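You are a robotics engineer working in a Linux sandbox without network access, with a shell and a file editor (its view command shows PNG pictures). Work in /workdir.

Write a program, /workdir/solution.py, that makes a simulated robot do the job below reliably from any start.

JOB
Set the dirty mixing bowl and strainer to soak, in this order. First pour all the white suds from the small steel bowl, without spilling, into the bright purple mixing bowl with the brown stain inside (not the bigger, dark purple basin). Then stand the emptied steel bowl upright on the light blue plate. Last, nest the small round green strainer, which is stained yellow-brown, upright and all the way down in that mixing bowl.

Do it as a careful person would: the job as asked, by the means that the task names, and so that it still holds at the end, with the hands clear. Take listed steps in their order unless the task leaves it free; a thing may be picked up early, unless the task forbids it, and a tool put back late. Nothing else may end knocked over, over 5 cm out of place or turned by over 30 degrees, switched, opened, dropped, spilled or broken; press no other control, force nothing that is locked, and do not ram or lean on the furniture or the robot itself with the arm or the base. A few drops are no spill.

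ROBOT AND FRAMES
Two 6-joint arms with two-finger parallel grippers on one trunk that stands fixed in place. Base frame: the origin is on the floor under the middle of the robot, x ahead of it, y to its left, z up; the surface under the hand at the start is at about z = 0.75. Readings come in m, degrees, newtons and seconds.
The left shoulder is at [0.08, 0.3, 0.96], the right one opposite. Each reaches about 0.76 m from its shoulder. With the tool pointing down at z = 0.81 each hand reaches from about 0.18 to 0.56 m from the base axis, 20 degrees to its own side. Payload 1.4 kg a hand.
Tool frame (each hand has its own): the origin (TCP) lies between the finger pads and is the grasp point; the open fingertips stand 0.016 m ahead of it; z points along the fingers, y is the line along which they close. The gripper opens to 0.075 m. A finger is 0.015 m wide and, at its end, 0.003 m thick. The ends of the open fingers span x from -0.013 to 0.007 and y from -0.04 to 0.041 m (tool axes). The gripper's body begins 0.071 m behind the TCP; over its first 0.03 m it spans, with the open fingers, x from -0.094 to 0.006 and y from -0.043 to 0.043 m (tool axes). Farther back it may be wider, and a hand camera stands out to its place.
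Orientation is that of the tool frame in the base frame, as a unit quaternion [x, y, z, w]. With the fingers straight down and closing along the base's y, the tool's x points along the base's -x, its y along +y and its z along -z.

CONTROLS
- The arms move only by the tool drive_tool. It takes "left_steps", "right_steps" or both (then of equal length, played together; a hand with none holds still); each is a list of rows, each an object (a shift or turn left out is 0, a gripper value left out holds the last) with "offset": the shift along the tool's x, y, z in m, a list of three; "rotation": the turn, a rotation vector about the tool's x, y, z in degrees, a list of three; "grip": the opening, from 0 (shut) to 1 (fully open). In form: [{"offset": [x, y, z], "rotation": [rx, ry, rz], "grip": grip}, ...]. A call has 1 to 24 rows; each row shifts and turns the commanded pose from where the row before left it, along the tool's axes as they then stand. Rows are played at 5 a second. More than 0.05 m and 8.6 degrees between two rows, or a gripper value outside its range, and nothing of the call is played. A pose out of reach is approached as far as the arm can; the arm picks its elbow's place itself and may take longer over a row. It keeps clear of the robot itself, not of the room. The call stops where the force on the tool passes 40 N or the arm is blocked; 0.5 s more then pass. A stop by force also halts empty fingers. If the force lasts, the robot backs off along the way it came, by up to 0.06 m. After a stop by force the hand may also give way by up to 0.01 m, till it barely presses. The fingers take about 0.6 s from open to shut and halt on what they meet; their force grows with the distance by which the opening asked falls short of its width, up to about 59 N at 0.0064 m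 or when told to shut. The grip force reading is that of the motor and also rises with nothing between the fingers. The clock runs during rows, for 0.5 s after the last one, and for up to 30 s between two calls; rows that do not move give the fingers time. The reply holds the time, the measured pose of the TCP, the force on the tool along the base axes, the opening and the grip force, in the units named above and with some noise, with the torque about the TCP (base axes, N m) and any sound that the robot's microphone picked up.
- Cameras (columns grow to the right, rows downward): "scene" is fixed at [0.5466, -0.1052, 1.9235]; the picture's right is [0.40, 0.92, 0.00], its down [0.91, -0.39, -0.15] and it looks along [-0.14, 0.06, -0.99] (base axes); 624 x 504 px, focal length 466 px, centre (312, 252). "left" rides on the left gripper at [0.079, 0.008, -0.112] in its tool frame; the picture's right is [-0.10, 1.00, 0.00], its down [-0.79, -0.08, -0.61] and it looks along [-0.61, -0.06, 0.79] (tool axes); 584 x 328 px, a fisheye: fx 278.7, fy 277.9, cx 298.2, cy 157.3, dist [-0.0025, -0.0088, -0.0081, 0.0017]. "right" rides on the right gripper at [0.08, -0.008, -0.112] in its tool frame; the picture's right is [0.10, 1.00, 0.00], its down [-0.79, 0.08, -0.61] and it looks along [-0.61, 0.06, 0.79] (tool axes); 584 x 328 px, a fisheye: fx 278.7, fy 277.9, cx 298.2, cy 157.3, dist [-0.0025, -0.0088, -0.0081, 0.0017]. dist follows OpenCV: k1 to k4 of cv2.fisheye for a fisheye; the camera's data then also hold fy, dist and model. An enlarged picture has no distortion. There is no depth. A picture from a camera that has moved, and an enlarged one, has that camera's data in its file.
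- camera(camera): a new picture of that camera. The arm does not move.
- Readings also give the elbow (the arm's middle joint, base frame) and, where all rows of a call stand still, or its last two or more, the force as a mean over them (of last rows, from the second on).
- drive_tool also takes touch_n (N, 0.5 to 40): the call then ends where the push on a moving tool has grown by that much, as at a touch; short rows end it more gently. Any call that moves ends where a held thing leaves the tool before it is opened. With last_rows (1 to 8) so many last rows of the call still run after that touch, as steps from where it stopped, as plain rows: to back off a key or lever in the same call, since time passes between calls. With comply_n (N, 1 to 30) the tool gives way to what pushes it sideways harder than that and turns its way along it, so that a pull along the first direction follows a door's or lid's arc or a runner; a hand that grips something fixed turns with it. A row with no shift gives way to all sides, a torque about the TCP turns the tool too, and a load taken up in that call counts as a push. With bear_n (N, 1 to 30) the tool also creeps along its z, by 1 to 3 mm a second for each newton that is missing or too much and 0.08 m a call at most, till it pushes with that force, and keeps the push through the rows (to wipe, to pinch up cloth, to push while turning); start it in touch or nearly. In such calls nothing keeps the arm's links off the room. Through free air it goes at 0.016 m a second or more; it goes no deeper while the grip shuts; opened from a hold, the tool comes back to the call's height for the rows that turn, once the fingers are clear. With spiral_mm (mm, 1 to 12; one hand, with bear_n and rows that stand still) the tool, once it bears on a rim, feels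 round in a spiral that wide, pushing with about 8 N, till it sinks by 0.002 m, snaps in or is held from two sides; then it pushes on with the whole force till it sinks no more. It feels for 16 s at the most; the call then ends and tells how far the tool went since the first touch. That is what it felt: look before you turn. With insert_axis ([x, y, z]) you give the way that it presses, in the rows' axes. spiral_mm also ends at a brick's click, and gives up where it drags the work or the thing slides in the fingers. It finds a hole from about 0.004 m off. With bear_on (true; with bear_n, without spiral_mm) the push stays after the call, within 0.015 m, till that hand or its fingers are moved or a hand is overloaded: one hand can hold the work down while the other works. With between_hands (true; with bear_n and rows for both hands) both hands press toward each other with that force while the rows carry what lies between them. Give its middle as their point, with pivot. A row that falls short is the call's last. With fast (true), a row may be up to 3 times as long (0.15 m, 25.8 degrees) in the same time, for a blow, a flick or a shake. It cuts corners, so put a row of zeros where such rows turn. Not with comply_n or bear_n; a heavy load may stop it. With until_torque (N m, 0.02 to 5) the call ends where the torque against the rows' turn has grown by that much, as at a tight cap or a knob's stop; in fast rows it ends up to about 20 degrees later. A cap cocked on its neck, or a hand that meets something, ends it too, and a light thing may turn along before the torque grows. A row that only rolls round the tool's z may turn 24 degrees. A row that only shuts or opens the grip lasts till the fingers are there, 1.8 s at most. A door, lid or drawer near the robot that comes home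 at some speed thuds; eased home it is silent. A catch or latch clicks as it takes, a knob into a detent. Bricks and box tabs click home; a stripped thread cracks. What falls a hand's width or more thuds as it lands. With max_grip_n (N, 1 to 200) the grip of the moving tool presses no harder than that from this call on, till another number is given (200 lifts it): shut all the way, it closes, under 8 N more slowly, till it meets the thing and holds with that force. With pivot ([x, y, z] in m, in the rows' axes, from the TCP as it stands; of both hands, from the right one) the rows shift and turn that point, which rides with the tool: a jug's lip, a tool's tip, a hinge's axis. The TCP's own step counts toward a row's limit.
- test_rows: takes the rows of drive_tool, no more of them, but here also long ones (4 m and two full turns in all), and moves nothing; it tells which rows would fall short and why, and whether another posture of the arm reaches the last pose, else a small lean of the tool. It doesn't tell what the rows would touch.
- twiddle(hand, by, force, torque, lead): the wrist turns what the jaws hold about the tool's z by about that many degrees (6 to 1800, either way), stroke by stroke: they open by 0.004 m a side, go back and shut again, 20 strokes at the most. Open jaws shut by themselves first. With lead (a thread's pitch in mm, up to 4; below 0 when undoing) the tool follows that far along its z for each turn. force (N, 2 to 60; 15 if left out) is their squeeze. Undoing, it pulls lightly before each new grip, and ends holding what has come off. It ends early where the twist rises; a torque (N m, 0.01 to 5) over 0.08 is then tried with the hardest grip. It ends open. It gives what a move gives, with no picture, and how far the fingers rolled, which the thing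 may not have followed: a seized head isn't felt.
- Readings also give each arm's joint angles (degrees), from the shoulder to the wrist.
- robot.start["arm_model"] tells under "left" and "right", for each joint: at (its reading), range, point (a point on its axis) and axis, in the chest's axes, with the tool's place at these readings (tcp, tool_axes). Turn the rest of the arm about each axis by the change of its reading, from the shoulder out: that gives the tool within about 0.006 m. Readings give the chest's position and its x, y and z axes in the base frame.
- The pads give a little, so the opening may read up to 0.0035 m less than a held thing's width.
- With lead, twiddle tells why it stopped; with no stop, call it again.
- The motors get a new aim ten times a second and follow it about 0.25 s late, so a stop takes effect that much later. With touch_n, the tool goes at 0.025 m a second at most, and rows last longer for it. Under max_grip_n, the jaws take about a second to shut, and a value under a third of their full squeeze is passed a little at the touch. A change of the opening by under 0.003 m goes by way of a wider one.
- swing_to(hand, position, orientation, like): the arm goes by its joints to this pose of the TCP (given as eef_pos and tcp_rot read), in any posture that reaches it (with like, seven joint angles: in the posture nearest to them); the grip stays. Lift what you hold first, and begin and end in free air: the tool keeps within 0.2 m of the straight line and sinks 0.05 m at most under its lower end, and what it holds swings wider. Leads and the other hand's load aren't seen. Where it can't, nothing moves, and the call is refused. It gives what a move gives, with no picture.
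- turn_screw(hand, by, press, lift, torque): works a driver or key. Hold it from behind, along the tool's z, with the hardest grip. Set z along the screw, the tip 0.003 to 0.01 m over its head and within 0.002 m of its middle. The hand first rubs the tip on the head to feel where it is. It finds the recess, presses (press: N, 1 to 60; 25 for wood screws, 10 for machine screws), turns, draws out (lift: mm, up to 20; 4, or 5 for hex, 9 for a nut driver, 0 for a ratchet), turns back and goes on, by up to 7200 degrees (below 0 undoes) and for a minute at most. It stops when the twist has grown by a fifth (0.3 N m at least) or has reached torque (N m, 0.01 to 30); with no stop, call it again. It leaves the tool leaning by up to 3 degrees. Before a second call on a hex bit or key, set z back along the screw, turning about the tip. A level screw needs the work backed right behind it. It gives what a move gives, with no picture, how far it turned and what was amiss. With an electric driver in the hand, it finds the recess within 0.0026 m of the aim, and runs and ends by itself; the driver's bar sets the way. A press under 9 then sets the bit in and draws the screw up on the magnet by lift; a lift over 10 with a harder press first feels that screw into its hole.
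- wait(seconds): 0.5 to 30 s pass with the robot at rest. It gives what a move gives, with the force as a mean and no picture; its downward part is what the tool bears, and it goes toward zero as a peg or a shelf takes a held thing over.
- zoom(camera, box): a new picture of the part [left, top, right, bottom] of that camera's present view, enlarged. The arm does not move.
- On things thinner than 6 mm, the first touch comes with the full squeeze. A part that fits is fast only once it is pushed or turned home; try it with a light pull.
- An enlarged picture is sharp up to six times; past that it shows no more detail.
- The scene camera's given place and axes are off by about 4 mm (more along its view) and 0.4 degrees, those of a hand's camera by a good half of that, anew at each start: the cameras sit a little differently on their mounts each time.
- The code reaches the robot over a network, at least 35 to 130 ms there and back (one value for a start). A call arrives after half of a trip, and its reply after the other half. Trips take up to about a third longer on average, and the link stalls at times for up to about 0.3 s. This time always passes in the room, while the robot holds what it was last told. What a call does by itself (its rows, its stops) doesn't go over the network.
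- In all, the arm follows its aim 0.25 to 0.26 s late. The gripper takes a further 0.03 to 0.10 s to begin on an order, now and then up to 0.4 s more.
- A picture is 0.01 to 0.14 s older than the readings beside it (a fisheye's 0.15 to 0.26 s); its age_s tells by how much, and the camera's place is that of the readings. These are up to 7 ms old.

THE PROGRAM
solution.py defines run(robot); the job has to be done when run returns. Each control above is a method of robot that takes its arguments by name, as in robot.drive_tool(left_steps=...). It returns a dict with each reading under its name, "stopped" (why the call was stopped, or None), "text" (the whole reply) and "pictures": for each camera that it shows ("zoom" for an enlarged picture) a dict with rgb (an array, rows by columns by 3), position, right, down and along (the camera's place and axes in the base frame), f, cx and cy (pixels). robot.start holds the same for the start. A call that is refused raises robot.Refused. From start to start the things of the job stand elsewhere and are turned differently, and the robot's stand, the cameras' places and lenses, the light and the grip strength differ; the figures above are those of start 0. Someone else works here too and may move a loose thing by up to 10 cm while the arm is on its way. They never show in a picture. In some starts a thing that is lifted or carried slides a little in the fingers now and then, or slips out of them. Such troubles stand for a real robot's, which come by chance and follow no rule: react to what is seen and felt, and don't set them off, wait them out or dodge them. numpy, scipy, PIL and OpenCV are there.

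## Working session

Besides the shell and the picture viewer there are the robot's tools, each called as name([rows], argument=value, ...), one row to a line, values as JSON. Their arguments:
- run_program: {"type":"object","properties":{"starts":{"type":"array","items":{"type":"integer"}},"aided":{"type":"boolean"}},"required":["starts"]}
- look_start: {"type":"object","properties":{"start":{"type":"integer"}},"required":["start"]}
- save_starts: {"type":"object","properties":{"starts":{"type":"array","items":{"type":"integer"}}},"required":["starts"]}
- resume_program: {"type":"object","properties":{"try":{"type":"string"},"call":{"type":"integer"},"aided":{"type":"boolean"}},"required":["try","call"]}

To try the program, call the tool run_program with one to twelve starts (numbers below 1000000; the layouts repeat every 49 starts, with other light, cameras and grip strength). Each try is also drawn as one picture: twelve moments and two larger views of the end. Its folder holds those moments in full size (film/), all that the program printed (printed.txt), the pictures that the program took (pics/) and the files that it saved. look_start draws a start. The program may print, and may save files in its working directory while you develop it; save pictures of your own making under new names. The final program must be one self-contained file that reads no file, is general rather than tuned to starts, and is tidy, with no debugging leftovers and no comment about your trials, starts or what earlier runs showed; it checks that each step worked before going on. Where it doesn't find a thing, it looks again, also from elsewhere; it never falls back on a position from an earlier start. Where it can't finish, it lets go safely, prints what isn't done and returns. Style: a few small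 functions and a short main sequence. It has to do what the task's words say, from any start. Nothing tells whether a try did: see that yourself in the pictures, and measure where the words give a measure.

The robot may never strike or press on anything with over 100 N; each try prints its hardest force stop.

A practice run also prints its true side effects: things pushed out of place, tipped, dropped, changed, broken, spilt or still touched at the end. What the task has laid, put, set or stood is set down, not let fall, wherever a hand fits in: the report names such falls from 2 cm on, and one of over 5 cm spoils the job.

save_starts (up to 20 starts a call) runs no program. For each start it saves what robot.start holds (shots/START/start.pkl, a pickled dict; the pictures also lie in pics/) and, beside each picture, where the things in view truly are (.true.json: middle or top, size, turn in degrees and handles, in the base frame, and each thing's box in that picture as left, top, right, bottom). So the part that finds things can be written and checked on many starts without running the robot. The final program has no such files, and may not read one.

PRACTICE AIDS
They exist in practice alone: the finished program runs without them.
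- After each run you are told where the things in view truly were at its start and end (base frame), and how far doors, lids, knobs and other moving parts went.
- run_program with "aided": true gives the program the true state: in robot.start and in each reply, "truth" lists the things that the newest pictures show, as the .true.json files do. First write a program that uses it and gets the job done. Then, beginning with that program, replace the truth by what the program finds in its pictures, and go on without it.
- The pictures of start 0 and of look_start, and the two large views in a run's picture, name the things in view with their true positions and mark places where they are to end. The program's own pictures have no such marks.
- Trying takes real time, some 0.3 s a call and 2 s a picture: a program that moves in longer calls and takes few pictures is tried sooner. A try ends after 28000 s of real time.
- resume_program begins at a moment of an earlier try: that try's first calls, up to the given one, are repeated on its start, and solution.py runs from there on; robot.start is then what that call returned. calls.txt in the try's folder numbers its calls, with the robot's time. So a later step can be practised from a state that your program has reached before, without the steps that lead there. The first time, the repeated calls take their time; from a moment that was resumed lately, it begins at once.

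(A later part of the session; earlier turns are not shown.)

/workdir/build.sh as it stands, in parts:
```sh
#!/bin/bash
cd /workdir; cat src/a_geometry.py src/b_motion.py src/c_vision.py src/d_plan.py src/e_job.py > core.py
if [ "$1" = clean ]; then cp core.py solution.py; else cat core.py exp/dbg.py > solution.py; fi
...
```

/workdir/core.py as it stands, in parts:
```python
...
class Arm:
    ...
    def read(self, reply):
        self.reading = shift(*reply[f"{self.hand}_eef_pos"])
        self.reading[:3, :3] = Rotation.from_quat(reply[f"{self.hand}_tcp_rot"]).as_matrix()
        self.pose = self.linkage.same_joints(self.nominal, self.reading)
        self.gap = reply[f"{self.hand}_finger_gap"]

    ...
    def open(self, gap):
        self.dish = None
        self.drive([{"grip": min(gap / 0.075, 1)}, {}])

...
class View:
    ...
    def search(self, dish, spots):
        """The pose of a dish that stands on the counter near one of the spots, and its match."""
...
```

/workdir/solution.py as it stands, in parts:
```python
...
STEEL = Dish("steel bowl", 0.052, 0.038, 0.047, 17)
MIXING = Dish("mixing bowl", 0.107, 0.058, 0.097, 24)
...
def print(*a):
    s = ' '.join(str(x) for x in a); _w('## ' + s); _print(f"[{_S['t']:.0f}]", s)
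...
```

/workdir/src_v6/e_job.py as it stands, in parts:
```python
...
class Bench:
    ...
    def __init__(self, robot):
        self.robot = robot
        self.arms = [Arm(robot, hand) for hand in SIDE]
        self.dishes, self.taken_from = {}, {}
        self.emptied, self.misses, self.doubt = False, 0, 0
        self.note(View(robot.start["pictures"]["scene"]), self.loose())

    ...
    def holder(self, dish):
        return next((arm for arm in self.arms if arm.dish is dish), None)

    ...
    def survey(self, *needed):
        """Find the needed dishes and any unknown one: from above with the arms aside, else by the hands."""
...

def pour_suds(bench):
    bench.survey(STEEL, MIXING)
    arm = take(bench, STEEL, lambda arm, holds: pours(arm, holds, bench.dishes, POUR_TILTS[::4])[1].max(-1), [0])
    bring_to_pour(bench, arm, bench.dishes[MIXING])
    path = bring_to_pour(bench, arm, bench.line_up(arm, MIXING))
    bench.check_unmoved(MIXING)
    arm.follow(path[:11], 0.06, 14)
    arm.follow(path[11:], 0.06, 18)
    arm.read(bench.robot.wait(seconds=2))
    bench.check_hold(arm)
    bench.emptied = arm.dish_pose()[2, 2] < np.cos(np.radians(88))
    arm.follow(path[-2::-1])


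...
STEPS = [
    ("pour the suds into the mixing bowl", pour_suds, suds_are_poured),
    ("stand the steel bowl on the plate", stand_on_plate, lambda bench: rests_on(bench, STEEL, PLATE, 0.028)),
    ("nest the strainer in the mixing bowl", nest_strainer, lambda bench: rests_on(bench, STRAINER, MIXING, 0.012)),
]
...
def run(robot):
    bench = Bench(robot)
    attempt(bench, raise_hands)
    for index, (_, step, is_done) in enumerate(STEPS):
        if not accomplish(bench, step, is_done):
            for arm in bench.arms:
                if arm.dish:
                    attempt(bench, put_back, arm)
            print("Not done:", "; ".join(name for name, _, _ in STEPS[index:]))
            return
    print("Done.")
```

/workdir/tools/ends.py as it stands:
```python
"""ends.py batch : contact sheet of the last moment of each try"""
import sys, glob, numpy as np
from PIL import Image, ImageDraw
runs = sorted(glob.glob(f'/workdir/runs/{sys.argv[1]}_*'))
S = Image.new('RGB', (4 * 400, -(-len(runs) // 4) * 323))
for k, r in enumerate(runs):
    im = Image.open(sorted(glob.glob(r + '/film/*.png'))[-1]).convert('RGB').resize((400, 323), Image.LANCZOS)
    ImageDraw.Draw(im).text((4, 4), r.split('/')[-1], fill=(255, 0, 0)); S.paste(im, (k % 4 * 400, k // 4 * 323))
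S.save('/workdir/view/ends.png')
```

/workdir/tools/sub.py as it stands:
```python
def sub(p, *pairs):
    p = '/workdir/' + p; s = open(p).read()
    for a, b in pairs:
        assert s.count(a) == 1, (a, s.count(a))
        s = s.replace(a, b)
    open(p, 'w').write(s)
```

```bash
cd /workdir && cp solution_v6_clean.py solution.py; head -50 runs/040_start3042/trace.txt | cut -c1-260
```

```text
  0    0.0     search steel bowl 0.33 [0.341 0.494]
  0    0.0     search mixing bowl 0.97 [ 0.45  -0.039]
  0    0.0     search plate 0.54 [0.393 0.314]
  0    0.0     search strainer 0.95 [ 0.696 -0.004]
  2    3.0 raise_hands/rise l n=8 p=[0.393 0.3   0.933] q=[ 0 25 85 71 -1  0] g=0.0749 F=2 lag=[2 0 5]/[ 0 -1  0] 
  4    5.2 raise_hands/rise r n=8 p=[ 0.397 -0.299  0.928] q=[ 0 26 85 70  0  0] g=0.0749 F=2 lag=[1 0 6]/[ 0 -1  0] 
  6    8.6 pour_suds/survey/park/travel l n=14 p=[0.268 0.301 1.074] q=[  1 -58 132  43  -1   0] g=0.0749 F=4 lag=[ 0 -1 -1]/[0 0 0] 
  8   11.9 pour_suds/survey/park/travel r n=13 p=[ 0.266 -0.299  1.073] q=[  0 -59 133  43   0   0] g=0.0749 F=3 lag=[ 2 -1  0]/[0 0 0] 
  9   11.9     pour_suds/survey/search steel bowl 0.74 [ 0.403 -0.269]
  9   11.9     pour_suds/survey/search mixing bowl 0.96 [ 0.45  -0.039]
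  9   11.9     pour_suds/survey/search plate 0.77 [0.393 0.314]
  9   11.9     pour_suds/survey/search strainer 0.96 [ 0.696 -0.004]
 11   14.1 pour_suds/take/open r n=2 p=[ 0.266 -0.299  1.073] q=[  0 -59 133  43   0   0] g=0.0451 F=2 lag=[ 2 -1  0]/[0 0 0] 
 12   17.9 pour_suds/take r n=16 p=[ 0.34  -0.259  0.853] q=[ 19  -5 143  25 -32  91] g=0.0451 F=2 lag=[-1  1 -1]/[0 0 0] 
 13   17.9     pour_suds/take/check_unmoved/search mixing bowl 0.98 [ 0.45  -0.039]
 13   17.9     pour_suds/take/check_unmoved/search plate 0.77 [0.393 0.314]
 13   17.9     pour_suds/take/check_unmoved/search strainer 0.96 [ 0.696 -0.004]
 13   17.9     pour_suds/take/check_unmoved/search steel bowl 0.40 [ 0.403 -0.269]
 14   17.9     #3 sight steel bowl 0.89 d=[ 8.  1. 11.] dn=[-3. -0.] n=[-3. -0.] tcp r=69 z=49
 14   17.9     calibrated right [ 2.9  1.  -0.6] n=[-0. -0.] dz=0
 15   20.5 pour_suds/take/pinch/move r n=7 p=[ 0.351 -0.263  0.819] q=[ 18   2 148  10 -33  89] g=0.0451 F=2 lag=[-2 -3 -2]/[0 0 0] 
 16   21.6 pour_suds/take/pinch/move r n=3 p=[ 0.349 -0.269  0.818] q=[ 17   2 148   9 -33  89] g=0.0451 F=1 lag=[ 0 -2  0]/[0 0 0] 
 17   21.6     pour_suds/take/pinch/check_unmoved/search mixing bowl 0.97 [ 0.45  -0.039]
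 17   21.6     pour_suds/take/pinch/check_unmoved/search plate 0.77 [0.393 0.314]
 17   21.6     pour_suds/take/pinch/check_unmoved/search strainer 0.95 [ 0.696 -0.004]
 17   21.6     pour_suds/take/pinch/check_unmoved/search steel bowl 0.35 [ 0.402 -0.269]
 18   21.6     #5 sight steel bowl 0.83 d=[-0. -0.  0.] dn=[ 0. -0.] n=[ 0. -0.] tcp r=59 z=12
 19   24.1 pour_suds/take/pinch/move r n=6 p=[ 0.364 -0.285  0.793] q=[ 12   9 149  -2 -31  83] g=0.0451 F=3 lag=[ 0  0 -3]/[0 0 0] 
 20   25.2 pour_suds/take/pinch/move r n=3 p=[ 0.364 -0.284  0.79 ] q=[ 12  10 149  -3 -31  83] g=0.0451 F=2 lag=[ 1  1 -2]/[0 0 0] 
 21   25.2     #6 sight steel bowl 0.80 d=[-1.  0. -1.] dn=[-0. -1.] n=[-0. -1.] tcp r=46 z=-13
 22   26.6 pour_suds/take/pinch r n=3 p=[ 0.364 -0.284  0.79 ] q=[ 12  10 149  -3 -31  83] g=0.0451 F=2 lag=[ 1  1 -2]/[0 0 0] 
 23   27.9 pour_suds/take/pinch/shut r n=2 p=[ 0.364 -0.284  0.79 ] q=[ 12  10 149  -3 -31  83] g=0.0034 F=2 lag=[ 1  1 -2]/[0 0 0] steel=[0.404, -0.268, 0.774]/1 
 25   30.0 pour_suds/take/rise r n=7 p=[ 0.355 -0.285  0.825] q=[ 12   2 145  12 -31  83] g=0.0034 F=4 lag=[9 2 9]/[ 1 -3  0] steel=[0.394, -0.27, 0.806]/2 
 26   30.0     #7 check_hold steel bowl 0.73 d=[-4.  2. -1.] dn=[ 2. -0.] n=[1. 0.] tcp r=50 z=-12
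 28   33.0 pour_suds/take/rise r n=11 p=[ 0.353 -0.286  0.908] q=[ 12 -10 134  36 -30  83] g=0.0034 F=4 lag=[ 8  2 10]/[ 1 -3  0] steel=[0.391, -0.27, 0.89]/2 
 29   33.0     #8 check_hold steel bowl 0.74 d=[0. 2. 0.] dn=[-1. -1.] n=[2. 2.] tcp r=49 z=-12
 31   38.6 pour_suds/bring_to_pour r n=24 p=[ 0.497 -0.15   0.944] q=[13 23 90 35 18 -3] g=0.0034 F=1 lag=[4 5 5]/[1 0 1] steel=[0.478, -0.114, 0.927]/3 
 32   41.2 pour_suds/bring_to_pour r n=10 p=[ 0.54  -0.111  0.935] q=[ 15  47  51  60  28 -30] g=0.0034 F=9 lag=[1 6 2]/[1 0 1] steel=[0.506, -0.09, 0.917]/4 
 33   41.2     #9 check_hold steel bowl 0.66 d=[-1. -3. -0.] dn=[1. 1.] n=[-2.  1.] tcp r=50 z=-11
 34   41.2     pour_suds/line_up/check_unmoved/search mixing bowl 0.79 [ 0.45  -0.039]
 34   41.2     pour_suds/line_up/check_unmoved/search plate 0.77 [0.393 0.314]
 34   41.2     pour_suds/line_up/check_unmoved/search strainer 0.82 [ 0.696 -0.004]
 34   41.2     #10 line_up steel bowl 0.64 d=[ 6. -5.  0.] dn=[1. 0.] n=[-1.  0.] tcp r=8 z=-0
 36   43.3 pour_suds/bring_to_pour r n=4 p=[ 0.531 -0.097  0.907] q=[ 16  47  57  55  29 -26] g=0.0034 F=9 lag=[ 2  5 13]/[ 1 -1  0] steel=[0.497, -0.074, 0.891]/1 
 37   43.3     #11 check_hold steel bowl 0.69 d=[-0.  0. -0.] dn=[0. 0.] n=[ 2. -0.] tcp r=51 z=-10
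 38   43.3     pour_suds/check_unmoved/search mixing bowl 0.82 [ 0.45  -0.039]
 38   43.3     pour_suds/check_unmoved/search plate 0.77 [0.393 0.314]
 38   43.3     pour_suds/check_unmoved/search strainer 0.81 [ 0.696 -0.003]
 39   49.3 pour_suds r n=24 p=[ 0.511 -0.081  0.964] q=[ 33  24  88  27 -14 -30] g=0.0031 F=5 lag=[ 3  2 11]/[ 1 -2  0] steel=[0.495, -0.071, 0.917]/44 
 40   51.0 pour_suds r n=6 p=[ 0.505 -0.075  0.969] q=[ 36  22  92  22 -20 -32] g=0.0031 F=6 lag=[ 2  1 10]/[ 0 -2  0] steel=[0.494, -0.068, 0.919]/51 
```

```bash
cd /workdir && cat core.py > solution.py && cat >> solution.py <<'E'

def run(robot):
    print(robot.start['text'])
    for t in robot.start.get('truth', []): print(t)
    r = robot.wait(seconds=0.5); print(r['text'])
    r = robot.camera(camera='scene')
    for t in r.get('truth', []):
        if 'sauce' in t['name']: print(t)
E
```

```text
(no output)
```

resume_program(try="039_start3042", call=24, aided=true)

```text
start 3042: the program ran to its end; ended at 30 s after 2 calls; force stops 0; side effects: sauce bowl is still touched; picture: runs/041_start3042/film.png
truly, at the start (base frame, m): sauce bowl middle [0.406, -0.268, 0.773], turned -111.0 degrees; mixing bowl middle [0.452, -0.036, 0.799], turned 168.0 degrees; deep plate middle [0.393, 0.319, 0.765], turned -171.0 degrees; deep strainer middle [0.7, 0.0, 0.792], turned -95.0 degrees; purple bowl top [0.452, -0.036, 0.754], turned 168.0 degrees; rinsing basin middle [0.425, 0.655, 0.803], turned -90.0 degrees
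truly, at the end (base frame, m): sauce bowl middle [0.393, -0.27, 0.807], turned -110.0 degrees; mixing bowl middle [0.452, -0.036, 0.799], turned 168.0 degrees; deep plate middle [0.393, 0.319, 0.765], turned -171.0 degrees; deep strainer middle [0.7, 0.0, 0.792], turned -95.0 degrees; purple bowl top [0.452, -0.036, 0.754], turned 168.0 degrees
clock: 29.3
left_eef_pos: [0.2683, 0.3011, 1.0745]
left_tcp_rot: [0.0, 0.854, 0.001, 0.52]
left_ft_force: [0.7, 0.1, 2.0]
left_wrist_torque: [0.03, 0.03, 0.03]
left_finger_gap: 0.0749
left_gripper_force: 0.2
left_joint angles: [-0.7, -58.2, 0.0, 132.3, 43.1, 89.5, -0.3]
left_elbow: [-0.1442, 0.298, 1.0991]
right_eef_pos: [0.3538, -0.2863, 0.8264]
right_tcp_rot: [0.59, 0.744, -0.046, 0.31]
right_ft_force: [1.2, -0.1, -4.3]
right_wrist_torque: [-0.04, -0.04, -0.05]
right_finger_gap: 0.0034
right_gripper_force: 50.8
right_joint angles: [11.9, 1.2, 0.0, 145.6, 12.2, 120.6, 83.0]
right_elbow: [0.085, -0.2949, 1.2239]
right joints allow a turn about the tool's z of: [30.0, -210.0]
chest position: [-0.0, 0.0, 0.9601]
chest axes: [[1.0, 0.0, 0.0], [0.0, 1.0, 0.0], [0.0, 0.0, 1.0]]
{'name': 'sauce bowl', 'centre': [0.393, -0.27, 0.807], 'size': [0.104, 0.104, 0.047], 'yaw': -110.0, 'tilt': 2, 'foot_top_z': [0.781, 0.832]}
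{'name': 'mixing bowl', 'centre': [0.452, -0.036, 0.799], 'size': [0.214, 0.214, 0.097], 'yaw': 168.0, 'tilt': 0, 'foot_top_z': [0.75, 0.847]}
{'name': 'deep plate', 'centre': [0.393, 0.319, 0.765], 'size': [0.23, 0.23, 0.031], 'yaw': -171.0, 'tilt': 0, 'foot_top_z': [0.75, 0.781]}
{'name': 'deep strainer', 'centre': [0.7, 0.0, 0.792], 'size': [0.176, 0.176, 0.084], 'yaw': -95.0, 'tilt': 0, 'foot_top_z': [0.75, 0.834]}
{'name': 'purple bowl', 'top': [0.452, -0.036, 0.754], 'size': [0.085, 0.085], 'yaw': 168.0}
clock: 30.4
left_eef_pos: [0.2683, 0.3011, 1.0745]
left_tcp_rot: [0.0, 0.854, 0.001, 0.52]
left_ft_force: [1.2, -0.9, 1.6]
left_mean force: [0.55, -0.86, 1.58]
left_wrist_torque: [0.06, 0.01, 0.0]
left_finger_gap: 0.0749
left_gripper_force: 0.1
left_joint angles: [-0.7, -58.2, 0.0, 132.3, 43.1, 89.5, -0.3]
left_elbow: [-0.1442, 0.298, 1.0991]
right_eef_pos: [0.3539, -0.2863, 0.8264]
right_tcp_rot: [0.591, 0.744, -0.046, 0.31]
right_ft_force: [0.2, 0.9, -3.7]
right_mean force: [0.32, 0.4, -4.05]
right_wrist_torque: [-0.06, -0.04, -0.05]
right_finger_gap: 0.0034
right_gripper_force: 51.3
right_joint angles: [11.9, 1.2, 0.0, 145.6, 12.2, 120.6, 83.0]
right_elbow: [0.085, -0.2949, 1.2239]
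chest position: [-0.0, 0.0, 0.9601]
chest axes: [[1.0, 0.0, 0.0], [0.0, 1.0, 0.0], [0.0, 0.0, 1.0]]
{'name': 'sauce bowl', 'centre': [0.393, -0.27, 0.807], 'size': [0.104, 0.104, 0.047], 'yaw': -110.0, 'tilt': 2, 'foot_top_z': [0.781, 0.832]}
```

resume_program(try="039_start3042", call=27, aided=true)

```text
start 3042: the program ran to its end; ended at 33 s after 2 calls; force stops 0; side effects: spilled 56 ml or g; something was spilt; picture: runs/042_start3042/film.png
truly, at the start (base frame, m): sauce bowl middle [0.406, -0.268, 0.773], turned -111.0 degrees; mixing bowl middle [0.452, -0.036, 0.799], turned 168.0 degrees; deep plate middle [0.393, 0.319, 0.765], turned -171.0 degrees; deep strainer middle [0.7, 0.0, 0.792], turned -95.0 degrees; purple bowl top [0.452, -0.036, 0.754], turned 168.0 degrees; rinsing basin middle [0.425, 0.655, 0.803], turned -90.0 degrees
truly, at the end (base frame, m): sauce bowl middle [0.433, -0.239, 0.773], turned -44.0 degrees; mixing bowl middle [0.452, -0.036, 0.799], turned 169.0 degrees; deep plate middle [0.393, 0.319, 0.765], turned -171.0 degrees; deep strainer middle [0.7, 0.0, 0.792], turned -95.0 degrees; purple bowl top [0.452, -0.036, 0.754], turned 169.0 degrees
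clock: 32.2
left_eef_pos: [0.2682, 0.3011, 1.0744]
left_tcp_rot: [0.0, 0.854, 0.001, 0.52]
left_ft_force: [0.2, 0.4, 0.5]
left_wrist_torque: [0.0, -0.01, 0.02]
left_finger_gap: 0.0749
left_gripper_force: 0.2
left_joint angles: [-0.7, -58.2, 0.0, 132.3, 43.2, 89.5, -0.4]
left_elbow: [-0.1442, 0.298, 1.0991]
right_eef_pos: [0.3598, -0.2859, 0.9112]
right_tcp_rot: [0.592, 0.739, -0.034, 0.32]
right_ft_force: [1.0, -0.2, 0.5]
right_wrist_torque: [-0.01, -0.01, -0.02]
right_finger_gap: 0.0
right_gripper_force: 39.1
right_joint angles: [11.7, -10.7, 0.0, 134.3, 33.4, 120.5, 82.7]
right_elbow: [0.032, -0.3059, 1.2189]
right joints allow a turn about the tool's z of: [30.0, -210.0]
chest position: [-0.0, 0.0, 0.9601]
chest axes: [[1.0, 0.0, 0.0], [0.0, 1.0, 0.0], [0.0, 0.0, 1.0]]
stopped in row 11 (right hand): the held thing left the tool; the commanded pose is now the measured one
{'name': 'sauce bowl', 'centre': [0.433, -0.239, 0.773], 'size': [0.104, 0.104, 0.047], 'yaw': -44.0, 'tilt': 0, 'foot_top_z': [0.75, 0.797]}
{'name': 'mixing bowl', 'centre': [0.452, -0.036, 0.799], 'size': [0.214, 0.214, 0.097], 'yaw': 169.0, 'tilt': 0, 'foot_top_z': [0.75, 0.847]}
{'name': 'deep plate', 'centre': [0.393, 0.319, 0.765], 'size': [0.23, 0.23, 0.031], 'yaw': -171.0, 'tilt': 0, 'foot_top_z': [0.75, 0.781]}
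{'name': 'deep strainer', 'centre': [0.7, 0.0, 0.792], 'size': [0.176, 0.176, 0.084], 'yaw': -95.0, 'tilt': 0, 'foot_top_z': [0.75, 0.834]}
{'name': 'purple bowl', 'top': [0.452, -0.036, 0.754], 'size': [0.085, 0.085], 'yaw': 169.0}
clock: 33.3
left_eef_pos: [0.2682, 0.3011, 1.0744]
left_tcp_rot: [0.0, 0.854, 0.001, 0.52]
left_ft_force: [0.7, -0.6, 0.1]
left_mean force: [-0.01, -0.56, 0.06]
left_wrist_torque: [0.03, -0.02, -0.01]
left_finger_gap: 0.0749
left_gripper_force: 0.1
left_joint angles: [-0.7, -58.2, 0.0, 132.3, 43.2, 89.5, -0.3]
left_elbow: [-0.1442, 0.298, 1.0991]
right_eef_pos: [0.3598, -0.2859, 0.9111]
right_tcp_rot: [0.592, 0.739, -0.034, 0.32]
right_ft_force: [0.0, 0.8, 1.0]
right_mean force: [0.05, 0.23, 0.66]
right_wrist_torque: [-0.02, -0.02, -0.02]
right_finger_gap: 0.0
right_gripper_force: 39.6
right_joint angles: [11.7, -10.7, 0.0, 134.3, 33.4, 120.5, 82.7]
right_elbow: [0.032, -0.3059, 1.2189]
chest position: [-0.0, 0.0, 0.9601]
chest axes: [[1.0, 0.0, 0.0], [0.0, 1.0, 0.0], [0.0, 0.0, 1.0]]
{'name': 'sauce bowl', 'centre': [0.433, -0.239, 0.773], 'size': [0.104, 0.104, 0.047], 'yaw': -44.0, 'tilt': 0, 'foot_top_z': [0.75, 0.797]}
```

```bash
cd /workdir && python3 - <<'E'
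import glob,re,numpy as np
n=0
for f in sorted(glob.glob('runs/*/trace.txt')):
    b=int(f.split('/')[1][:3])
    if b<14 or b==31: continue
    n+=1
    L=open(f).read().split('\n'); prev=None
    for i,l in enumerate(L):
        if '/shut' in l or '/open' in l: prev=None
        m=re.search(r'check_hold (steel bowl|strainer) (\d\.\d+) d=\[(.*?)\] dn=\[(.*?)\].*tcp r=(-?\d+) z=(-?\d+)',l)
        if m:
            d=np.array([float(x) for x in m[3].split()]); dn=np.array([float(x) for x in m[4].split()])
            if prev is not None and (np.linalg.norm(d)>7 or np.linalg.norm(dn)>6): print(f.split('/')[1], L[i-1].split()[2][:40], l.strip()[:130])
            prev=1
        if 'left the tool' in l or 'not in the' in l: print(f.split('/')[1],'LOST',l[:100])
print(n)
E
grep -l "not in the" runs/*/printed.txt | tr '\n' ' '; sed -n 18,40p runs/030_start21/trace.txt | cut -c1-230
```

```text
014_start45 nest_strainer/set_down/travel 87  121.2     #29 check_hold strainer 0.46 d=[-0.  1. -7.] dn=[-1.  1.] n=[-2. -3.] tcp r=82 z=2
015_start2 pour_suds 40   57.6     #12 check_hold steel bowl 0.75 d=[-5. 10. -3.] dn=[1. 0.] n=[-36.  44.] tcp r=57 z=-5
015_start2 stand_on_plate/set_down/travel 68   91.4     #21 check_hold steel bowl 0.76 d=[-1.  7. -0.] dn=[1. 1.] n=[1. 1.] tcp r=51 z=-9
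015_start42 pour_suds/take/rise 26   32.9     #7 check_hold steel bowl 0.71 d=[-3.  6. -4.] dn=[-1. -6.] n=[-1.  5.] tcp r=48 z=-6
015_start46 stand_on_plate/set_down/travel 64   91.5     #20 check_hold steel bowl 0.77 d=[-5. -5. -1.] dn=[0. 1.] n=[-1.  0.] tcp r=48 z=-9
015_start47 pour_suds/take/rise 26   32.5     #7 check_hold steel bowl 0.67 d=[-4.  6. -2.] dn=[ 0. -1.] n=[2. 0.] tcp r=51 z=-11
016_start10 pour_suds/take/rise 28   33.0     #7 check_hold steel bowl 0.74 d=[-6.  6. -2.] dn=[ 1. -1.] n=[-2.  5.] tcp r=50 z=-11
016_start12 stand_on_plate/set_down/travel 48   68.9     #15 check_hold steel bowl 0.78 d=[-7.  3. -2.] dn=[ 0. -0.] n=[-1. -1.] tcp r=55 z=-10
016_start41 pour_suds/bring_to_pour 30   35.3     #9 check_hold steel bowl 0.65 d=[-6.  4. -1.] dn=[-1. -2.] n=[-3. -0.] tcp r=50 z=-14
021_start57 pour_suds 41   57.5     #12 check_hold steel bowl 0.74 d=[-3.  6. -3.] dn=[1. 1.] n=[-27.  50.] tcp r=54 z=-7
021_start79 pour_suds/take/rise 27   33.1     #7 check_hold steel bowl 0.69 d=[-5.  5. -1.] dn=[-0. -1.] n=[3. 2.] tcp r=48 z=-11
022_start106 pour_suds 41   58.9     #12 check_hold steel bowl 0.73 d=[-2.  7. -3.] dn=[1. 0.] n=[-36.  43.] tcp r=52 z=-6
022_start41 pour_suds/bring_to_pour 31   38.8     #9 check_hold steel bowl 0.67 d=[-4.  5. -3.] dn=[-1. -5.] n=[-6. -1.] tcp r=49 z=-10
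022_start61 LOST  87  126.2 ## Mishap: the strainer is not in the left hand
022_start83 stand_on_plate/set_down/travel 66   90.9     #20 check_hold steel bowl 0.78 d=[-2. -7.  1.] dn=[2. 0.] n=[ 2. -1.] tcp r=47 z=-10
028_start110 stand_on_plate/set_down/travel 47   68.5     #15 check_hold steel bowl 0.75 d=[-1.  5. -6.] dn=[-1. -4.] n=[-0.  4.] tcp r=49 z=-5
028_start132 stand_on_plate/set_down/travel 73  100.3     #22 check_hold steel bowl 0.77 d=[-4. -6. -2.] dn=[1. 0.] n=[0. 0.] tcp r=50 z=-12
028_start155 stand_on_plate/set_down/travel 71   96.2     #21 check_hold steel bowl 0.77 d=[-1. -4. -1.] dn=[2. 7.] n=[-6.  2.] tcp r=49 z=-6
028_start177 pour_suds/take/rise 28   33.4     #7 check_hold steel bowl 0.71 d=[-4.  6. -1.] dn=[ 0. -0.] n=[3. 3.] tcp r=51 z=-10
028_start208 pour_suds 42   62.4     #12 check_hold steel bowl 0.69 d=[-8. -3. -1.] dn=[ 1. -1.] n=[-28. -49.] tcp r=55 z=-13
029_start0 nest_strainer/set_down/move 173  224.4     #50 check_hold strainer 0.68 d=[-2. -1. -7.] dn=[-1.  0.] n=[ 1. -1.] tcp r=80 z=-6
030_start0 pour_suds/take/rise 68   78.2     #17 check_hold steel bowl 0.69 d=[-5.  5. -3.] dn=[ 1. -1.] n=[2. 0.] tcp r=50 z=-6
030_start0 nest_strainer/set_down/travel 170  214.7     #49 check_hold strainer 0.56 d=[-3.  1. -8.] dn=[-0. -3.] n=[1. 1.] tcp r=81 z=-4
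030_start21 pour_suds/take/rise 46   57.6     #11 check_hold steel bowl 0.72 d=[  2.  -4. -21.] dn=[-4.  5.] n=[4. 2.] tcp r=49 z=8
036_start1044 pour_suds 41   59.8     #13 check_hold steel bowl 0.69 d=[-6.  8. -3.] dn=[2. 0.] n=[-36.  44.] tcp r=54 z=-7
036_start1059 pour_suds 43   60.5     #13 check_hold steel bowl 0.78 d=[-3.  8. -3.] dn=[2. 1.] n=[-36.  44.] tcp r=54 z=4
036_start1073 pour_suds/bring_to_pour 36   43.8     #10 check_hold steel bowl 0.64 d=[-6.  6. -3.] dn=[-0. -2.] n=[-3. -1.] tcp r=50 z=-11
036_start21 stand_on_plate/set_down/move 77  100.5     #26 check_hold steel bowl 0.75 d=[-7. -6. -2.] dn=[0. 1.] n=[ 3. -0.] tcp r=49 z=-12
036_start21 nest_strainer/set_down/travel 112  145.3     #37 check_hold strainer 0.57 d=[-2. -0. -8.] dn=[ 1. -0.] n=[-1.  1.] tcp r=85 z=4
96
runs/022_start61/printed.txt runs/031_start0/printed.txt runs/031_start1/printed.txt runs/031_start10/printed.txt runs/031_start11/printed.txt runs/031_start14/printed.txt runs/031_start2/printed.txt runs/031_start3/printed.txt runs/031_start4/printed.txt runs/031_start5/printed.txt runs/031_start6/printed.txt runs/031_start7/printed.txt runs/031_start9/printed.txt runs/039_start3042/printed.txt  14   18.2     pour_suds/survey/search/search strainer 0.96 [0.673 0.072]
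 16   22.1 pour_suds/survey/park/travel l n=11 p=[0.026 0.507 1.067] q=[ 99 -58 133  43   0   0] g=0.075 F=2 lag=[-1  2  0]/[0 0 0] 
 18   24.9 pour_suds/survey/park/travel r n=11 p=[ 0.028 -0.504  1.069] q=[-97 -58 133  43  -2   1] g=0.075 F=1 lag=[-3 -2  1]/[0 0 0] 
 19   24.9     pour_suds/survey/search/search steel bowl 0.83 [ 0.371 -0.302]
 19   24.9     pour_suds/survey/search/search mixing bowl 0.96 [ 0.446 -0.042]
 19   24.9     pour_suds/survey/search/search plate 0.81 [0.493 0.241]
 19   24.9     pour_suds/survey/search/search strainer 0.96 [0.673 0.072]
 21   29.4 pour_suds/survey/travel l n=15 p=[0.158 0.475 1.014] q=[ 61 -11 106  79   0   0] g=0.075 F=2 lag=[1 2 1]/[0 1 0] 
 22   29.4     pour_suds/survey/search/search strainer 0.16 [0.417 0.292]
 24   32.3 pour_suds/survey/travel l n=10 p=[0.248 0.369 1.014] q=[ 20  -9 105  80   0   0] g=0.075 F=1 lag=[2 1 2]/[0 0 0] 
 25   32.3     pour_suds/survey/search/search strainer 0.44 [0.649 0.123]
 27   35.8 pour_suds/survey/park/travel l n=13 p=[0.269 0.3   1.072] q=[ -1 -58 132  43   1   0] g=0.075 F=2 lag=[ 1  0 -1]/[ 0 -1  0] 
 29   37.1 pour_suds/take/open r n=2 p=[ 0.028 -0.505  1.069] q=[-97 -58 133  43  -3   1] g=0.0449 F=2 lag=[-2 -2  0]/[0 0 0] 
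 30   42.5 pour_suds/take r n=24 p=[ 0.357 -0.386  0.86 ] q=[-29  11 123  34  33 -41] g=0.0449 F=3 lag=[4 1 0]/[ 0 -1  1] 
 31   43.4 pour_suds/take r n=2 p=[ 0.361 -0.373  0.852] q=[-26  13 123  34  34 -42] g=0.0449 F=3 lag=[3 1 0]/[ 0 -1  1] 
 32   43.4     pour_suds/take/check_unmoved/search/search steel bowl 0.84 [ 0.371 -0.302]
 32   43.4     pour_suds/take/check_unmoved/search/search mixing bowl 0.97 [ 0.446 -0.042]
 32   43.4     pour_suds/take/check_unmoved/search/search plate 0.81 [0.493 0.241]
 32   43.4     pour_suds/take/check_unmoved/search/search strainer 0.95 [0.673 0.072]
 33   43.4     #7 sight steel bowl 0.87 d=[4. 6. 6.] dn=[-0. -2.] n=[-0. -2.] tcp r=77 z=50
 33   43.4     calibrated right [ 0.2 -1.5 -1.5] n=[0.1 0.1] dz=2
 34   46.5 pour_suds/take/pinch/move r n=8 p=[ 0.383 -0.356  0.819] q=[-23  20 124  24  35 -38] g=0.0449 F=2 lag=[ 0  2 -3]/[0 0 0] 
 35   47.7 pour_suds/take/pinch/move r n=3 p=[ 0.381 -0.354  0.815] q=[-23  20 124  23  35 -38] g=0.0449 F=1 lag=[-1  2 -3]/[1 1 0] 
```

```bash
cd /workdir && python3 - <<'E'
import sys; sys.path.insert(0,'tools')
from sub import sub
sub('src/e_job.py',
("        self.emptied, self.misses, self.doubt = False, 0, 0\n",
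 "        self.emptied, self.dropped_full = False, False\n        self.misses, self.doubt = 0, 0\n"),
("def pour_suds(bench):\n    bench.survey(STEEL, MIXING)\n",
 "def pour_suds(bench):\n    bench.dropped_full |= STEEL in bench.taken_from and not bench.holder(STEEL)\n    bench.survey(STEEL, MIXING)\n"),
('''            print("Not done:", "; ".join(name for name, _, _ in STEPS[index:]))
            return
    print("Done.")''',
'''            print("Not done:", "; ".join(name for name, _, _ in STEPS[index:]))
            break
    else:
        print("All three steps are finished.")
    if bench.dropped_full:
        print("The full steel bowl fell from the hand, so some suds may have been spilt instead of poured.")'''),
)
E
./build.sh clean; awk 'length>120' solution.py | wc -l; tail -22 solution.py
```

```text
863 core.py
0
    for misses in range(7):
        bench.misses = misses
        if attempt(bench, is_done):
            return True
        attempt(bench, step)
    return attempt(bench, is_done)


def run(robot):
    bench = Bench(robot)
    attempt(bench, raise_hands)
    for index, (_, step, is_done) in enumerate(STEPS):
        if not accomplish(bench, step, is_done):
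            for arm in bench.arms:
                if arm.dish:
                    attempt(bench, put_back, arm)
            print("Not done:", "; ".join(name for name, _, _ in STEPS[index:]))
            break
    else:
        print("All three steps are finished.")
    if bench.dropped_full:
        print("The full steel bowl fell from the hand, so some suds may have been spilt instead of poured.")
```

run_program(starts=[3044,3045,3046,3047,3048,3049,3050,3051,3052,3053,3055,3056])

```text
start 3044: the program ran to its end; ended at 164 s after 130 calls; force stops 0; side effects: none; picture: runs/043_start3044/film.png
truly, at the start (base frame, m): sauce bowl middle [0.509, -0.235, 0.773], turned -22.0 degrees; mixing bowl middle [0.408, 0.034, 0.799], turned -86.0 degrees; deep plate middle [0.457, 0.345, 0.765], turned 75.0 degrees; deep strainer middle [0.736, 0.05, 0.792], turned 32.0 degrees; purple bowl top [0.408, 0.034, 0.754], turned -86.0 degrees; rinsing basin middle [0.425, 0.705, 0.803], turned -90.0 degrees
truly, at the end (base frame, m): sauce bowl middle [0.463, 0.355, 0.777], turned -2.0 degrees; mixing bowl middle [0.408, 0.036, 0.799], turned -85.0 degrees; deep plate middle [0.457, 0.345, 0.765], turned 75.0 degrees; deep strainer middle [0.407, 0.035, 0.796], turned -40.0 degrees; purple bowl top [0.408, 0.036, 0.754], turned -85.0 degrees
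All three steps are finished.

start 3045: the program ran to its end; ended at 164 s after 130 calls; force stops 0; side effects: none; picture: runs/043_start3045/film.png
truly, at the start (base frame, m): sauce bowl middle [0.567, -0.281, 0.773], turned 156.0 degrees; mixing bowl middle [0.45, -0.004, 0.799], turned 175.0 degrees; deep plate middle [0.541, 0.258, 0.765], turned -89.0 degrees; deep strainer middle [0.761, -0.013, 0.792], turned 107.0 degrees; purple bowl top [0.45, -0.004, 0.754], turned 175.0 degrees; rinsing basin middle [0.475, 0.605, 0.803], turned -90.0 degrees
truly, at the end (base frame, m): sauce bowl middle [0.539, 0.26, 0.777], turned -161.0 degrees; mixing bowl middle [0.448, -0.003, 0.799], turned 174.0 degrees; deep plate middle [0.541, 0.258, 0.765], turned -89.0 degrees; deep strainer middle [0.449, -0.003, 0.796], turned 130.0 degrees; purple bowl top [0.448, -0.003, 0.754], turned 174.0 degrees
All three steps are finished.

start 3046: the program ran to its end; ended at 172 s after 132 calls; force stops 0; side effects: none; picture: runs/043_start3046/film.png
truly, at the start (base frame, m): sauce bowl middle [0.584, -0.261, 0.773], turned -104.0 degrees; mixing bowl middle [0.521, -0.023, 0.799], turned 166.0 degrees; deep plate middle [0.573, 0.338, 0.765], turned 71.0 degrees; deep strainer middle [0.767, -0.035, 0.792], turned 86.0 degrees; purple bowl top [0.521, -0.023, 0.754], turned 166.0 degrees; rinsing basin middle [0.475, 0.655, 0.803], turned -90.0 degrees
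truly, at the end (base frame, m): sauce bowl middle [0.572, 0.346, 0.777], turned -52.0 degrees; mixing bowl middle [0.52, -0.022, 0.799], turned 167.0 degrees; deep plate middle [0.573, 0.338, 0.765], turned 71.0 degrees; deep strainer middle [0.52, -0.022, 0.796], turned 80.0 degrees; purple bowl top [0.52, -0.022, 0.754], turned 167.0 degrees
All three steps are finished.

start 3047: the program ran to its end; ended at 165 s after 129 calls; force stops 0; side effects: none; picture: runs/043_start3047/film.png
truly, at the start (base frame, m): sauce bowl middle [0.412, -0.285, 0.773], turned 82.0 degrees; mixing bowl middle [0.446, -0.035, 0.799], turned -18.0 degrees; deep plate middle [0.538, 0.279, 0.765], turned 96.0 degrees; deep strainer middle [0.736, -0.006, 0.792], turned -92.0 degrees; purple bowl top [0.446, -0.035, 0.754], turned -18.0 degrees; rinsing basin middle [0.475, 0.705, 0.803], turned -90.0 degrees
truly, at the end (base frame, m): sauce bowl middle [0.539, 0.283, 0.777], turned 139.0 degrees; mixing bowl middle [0.442, -0.032, 0.799], turned -18.0 degrees; deep plate middle [0.538, 0.279, 0.765], turned 96.0 degrees; deep strainer middle [0.442, -0.032, 0.797], turned -119.0 degrees; purple bowl top [0.442, -0.032, 0.754], turned -18.0 degrees
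All three steps are finished.

start 3048: the program ran to its end; ended at 173 s after 134 calls; force stops 0; side effects: none; picture: runs/043_start3048/film.png
truly, at the start (base frame, m): sauce bowl middle [0.46, -0.186, 0.773], turned 163.0 degrees; mixing bowl middle [0.51, 0.001, 0.799], turned -89.0 degrees; deep plate middle [0.482, 0.346, 0.765], turned -66.0 degrees; deep strainer middle [0.758, 0.05, 0.792], turned -100.0 degrees; purple bowl top [0.51, 0.001, 0.754], turned -89.0 degrees; rinsing basin middle [0.475, 0.655, 0.803], turned -90.0 degrees
truly, at the end (base frame, m): sauce bowl middle [0.482, 0.354, 0.777], turned -169.0 degrees; mixing bowl middle [0.509, 0.002, 0.799], turned -89.0 degrees; deep plate middle [0.482, 0.346, 0.765], turned -66.0 degrees; deep strainer middle [0.509, 0.002, 0.796], turned -133.0 degrees; purple bowl top [0.509, 0.002, 0.754], turned -89.0 degrees
All three steps are finished.

start 3049: the program ran to its end; ended at 173 s after 131 calls; force stops 0; side effects: none; picture: runs/043_start3049/film.png
truly, at the start (base frame, m): sauce bowl middle [0.433, -0.392, 0.773], turned 27.0 degrees; mixing bowl middle [0.452, -0.025, 0.799], turned -94.0 degrees; deep plate middle [0.422, 0.3, 0.765], turned -15.0 degrees; deep strainer middle [0.69, -0.017, 0.792], turned -90.0 degrees; purple bowl top [0.452, -0.025, 0.754], turned -94.0 degrees; rinsing basin middle [0.425, 0.605, 0.803], turned -90.0 degrees
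truly, at the end (base frame, m): sauce bowl middle [0.423, 0.316, 0.777], turned 75.0 degrees; mixing bowl middle [0.449, -0.026, 0.799], turned -93.0 degrees; deep plate middle [0.422, 0.3, 0.765], turned -15.0 degrees; deep strainer middle [0.449, -0.026, 0.796], turned -89.0 degrees; purple bowl top [0.449, -0.026, 0.754], turned -93.0 degrees; rinsing basin middle [0.425, 0.605, 0.803], turned -90.0 degrees
All three steps are finished.

start 3050: the program ran to its end; ended at 139 s after 107 calls; force stops 0; side effects: none; picture: runs/043_start3050/film.png
truly, at the start (base frame, m): sauce bowl middle [0.418, -0.144, 0.773], turned -80.0 degrees; mixing bowl middle [0.53, 0.04, 0.799], turned -90.0 degrees; deep plate middle [0.568, 0.35, 0.765], turned -88.0 degrees; deep strainer middle [0.777, 0.037, 0.792], turned -124.0 degrees; purple bowl top [0.53, 0.04, 0.754], turned -90.0 degrees; rinsing basin middle [0.475, 0.705, 0.803], turned -90.0 degrees
truly, at the end (base frame, m): sauce bowl middle [0.572, 0.346, 0.777], turned -46.0 degrees; mixing bowl middle [0.528, 0.043, 0.799], turned -89.0 degrees; deep plate middle [0.568, 0.35, 0.765], turned -88.0 degrees; deep strainer middle [0.528, 0.043, 0.797], turned -149.0 degrees; purple bowl top [0.528, 0.043, 0.754], turned -89.0 degrees
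All three steps are finished.

start 3051: the program ran to its end; ended at 162 s after 125 calls; force stops 0; side effects: none; picture: runs/043_start3051/film.png
truly, at the start (base frame, m): sauce bowl middle [0.39, -0.273, 0.773], turned -154.0 degrees; mixing bowl middle [0.443, -0.044, 0.799], turned -3.0 degrees; deep plate middle [0.48, 0.243, 0.765], turned 156.0 degrees; deep strainer middle [0.714, -0.104, 0.792], turned -58.0 degrees; purple bowl top [0.443, -0.044, 0.754], turned -3.0 degrees; rinsing basin middle [0.425, 0.605, 0.803], turned -90.0 degrees
truly, at the end (base frame, m): sauce bowl middle [0.482, 0.25, 0.777], turned 134.0 degrees; mixing bowl middle [0.44, -0.045, 0.799], turned -3.0 degrees; deep plate middle [0.48, 0.243, 0.765], turned 156.0 degrees; deep strainer middle [0.44, -0.045, 0.796], turned -27.0 degrees; purple bowl top [0.44, -0.045, 0.754], turned -3.0 degrees
All three steps are finished.

start 3052: the program ran to its end; ended at 172 s after 135 calls; force stops 0; side effects: none; picture: runs/043_start3052/film.png
truly, at the start (base frame, m): sauce bowl middle [0.483, -0.21, 0.773], turned -27.0 degrees; mixing bowl middle [0.48, -0.01, 0.799], turned -90.0 degrees; deep plate middle [0.5, 0.25, 0.765], turned -90.0 degrees; deep strainer middle [0.728, 0.0, 0.792], turned -155.0 degrees; purple bowl top [0.48, -0.01, 0.754], turned -90.0 degrees; rinsing basin middle [0.425, 0.655, 0.803], turned -90.0 degrees
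truly, at the end (base frame, m): sauce bowl middle [0.505, 0.249, 0.777], turned -9.0 degrees; mixing bowl middle [0.478, -0.01, 0.799], turned -90.0 degrees; deep plate middle [0.5, 0.25, 0.765], turned -90.0 degrees; deep strainer middle [0.478, -0.009, 0.796], turned -178.0 degrees; purple bowl top [0.478, -0.01, 0.754], turned -90.0 degrees
All three steps are finished.

start 3053: the program ran to its end; ended at 173 s after 131 calls; force stops 0; side effects: none; picture: runs/043_start3053/film.png
truly, at the start (base frame, m): sauce bowl middle [0.423, -0.308, 0.773], turned -24.0 degrees; mixing bowl middle [0.502, -0.055, 0.799], turned 77.0 degrees; deep plate middle [0.489, 0.384, 0.765], turned -152.0 degrees; deep strainer middle [0.731, 0.099, 0.792], turned -90.0 degrees; purple bowl top [0.502, -0.055, 0.754], turned 77.0 degrees; rinsing basin middle [0.425, 0.705, 0.803], turned -90.0 degrees
truly, at the end (base frame, m): sauce bowl middle [0.491, 0.383, 0.777], turned 28.0 degrees; mixing bowl middle [0.5, -0.054, 0.799], turned 77.0 degrees; deep plate middle [0.489, 0.384, 0.765], turned -152.0 degrees; deep strainer middle [0.5, -0.054, 0.797], turned -110.0 degrees; purple bowl top [0.5, -0.054, 0.754], turned 77.0 degrees
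All three steps are finished.

start 3055: the program ran to its end; ended at 153 s after 112 calls; force stops 0; side effects: none; picture: runs/043_start3055/film.png
truly, at the start (base frame, m): sauce bowl middle [0.525, -0.275, 0.773], turned -173.0 degrees; mixing bowl middle [0.483, -0.066, 0.799], turned -178.0 degrees; deep plate middle [0.391, 0.25, 0.765], turned 174.0 degrees; deep strainer middle [0.743, 0.019, 0.792], turned -166.0 degrees; purple bowl top [0.483, -0.066, 0.754], turned -178.0 degrees; rinsing basin middle [0.425, 0.655, 0.803], turned -90.0 degrees
truly, at the end (base frame, m): sauce bowl middle [0.386, 0.251, 0.777], turned -112.0 degrees; mixing bowl middle [0.478, -0.062, 0.799], turned -179.0 degrees; deep plate middle [0.391, 0.25, 0.765], turned 174.0 degrees; deep strainer middle [0.478, -0.062, 0.796], turned 155.0 degrees; purple bowl top [0.478, -0.062, 0.754], turned -179.0 degrees
All three steps are finished.

start 3056: the program ran to its end; ended at 168 s after 130 calls; force stops 0; side effects: none; picture: runs/043_start3056/film.png
truly, at the start (base frame, m): sauce bowl middle [0.512, -0.347, 0.773], turned -37.0 degrees; mixing bowl middle [0.452, -0.081, 0.799], turned -86.0 degrees; deep plate middle [0.426, 0.228, 0.765], turned -164.0 degrees; deep strainer middle [0.731, -0.065, 0.792], turned 105.0 degrees; purple bowl top [0.452, -0.081, 0.754], turned -86.0 degrees; rinsing basin middle [0.425, 0.605, 0.803], turned -90.0 degrees
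truly, at the end (base frame, m): sauce bowl middle [0.428, 0.221, 0.777], turned -24.0 degrees; mixing bowl middle [0.45, -0.081, 0.799], turned -85.0 degrees; deep plate middle [0.426, 0.228, 0.765], turned -164.0 degrees; deep strainer middle [0.45, -0.081, 0.796], turned 113.0 degrees; purple bowl top [0.45, -0.081, 0.754], turned -85.0 degrees; rinsing basin middle [0.425, 0.605, 0.803], turned -90.0 degrees
All three steps are finished.
```

```bash
cd /workdir && python3 tools/ends.py 043
```

```text
(no output)
```

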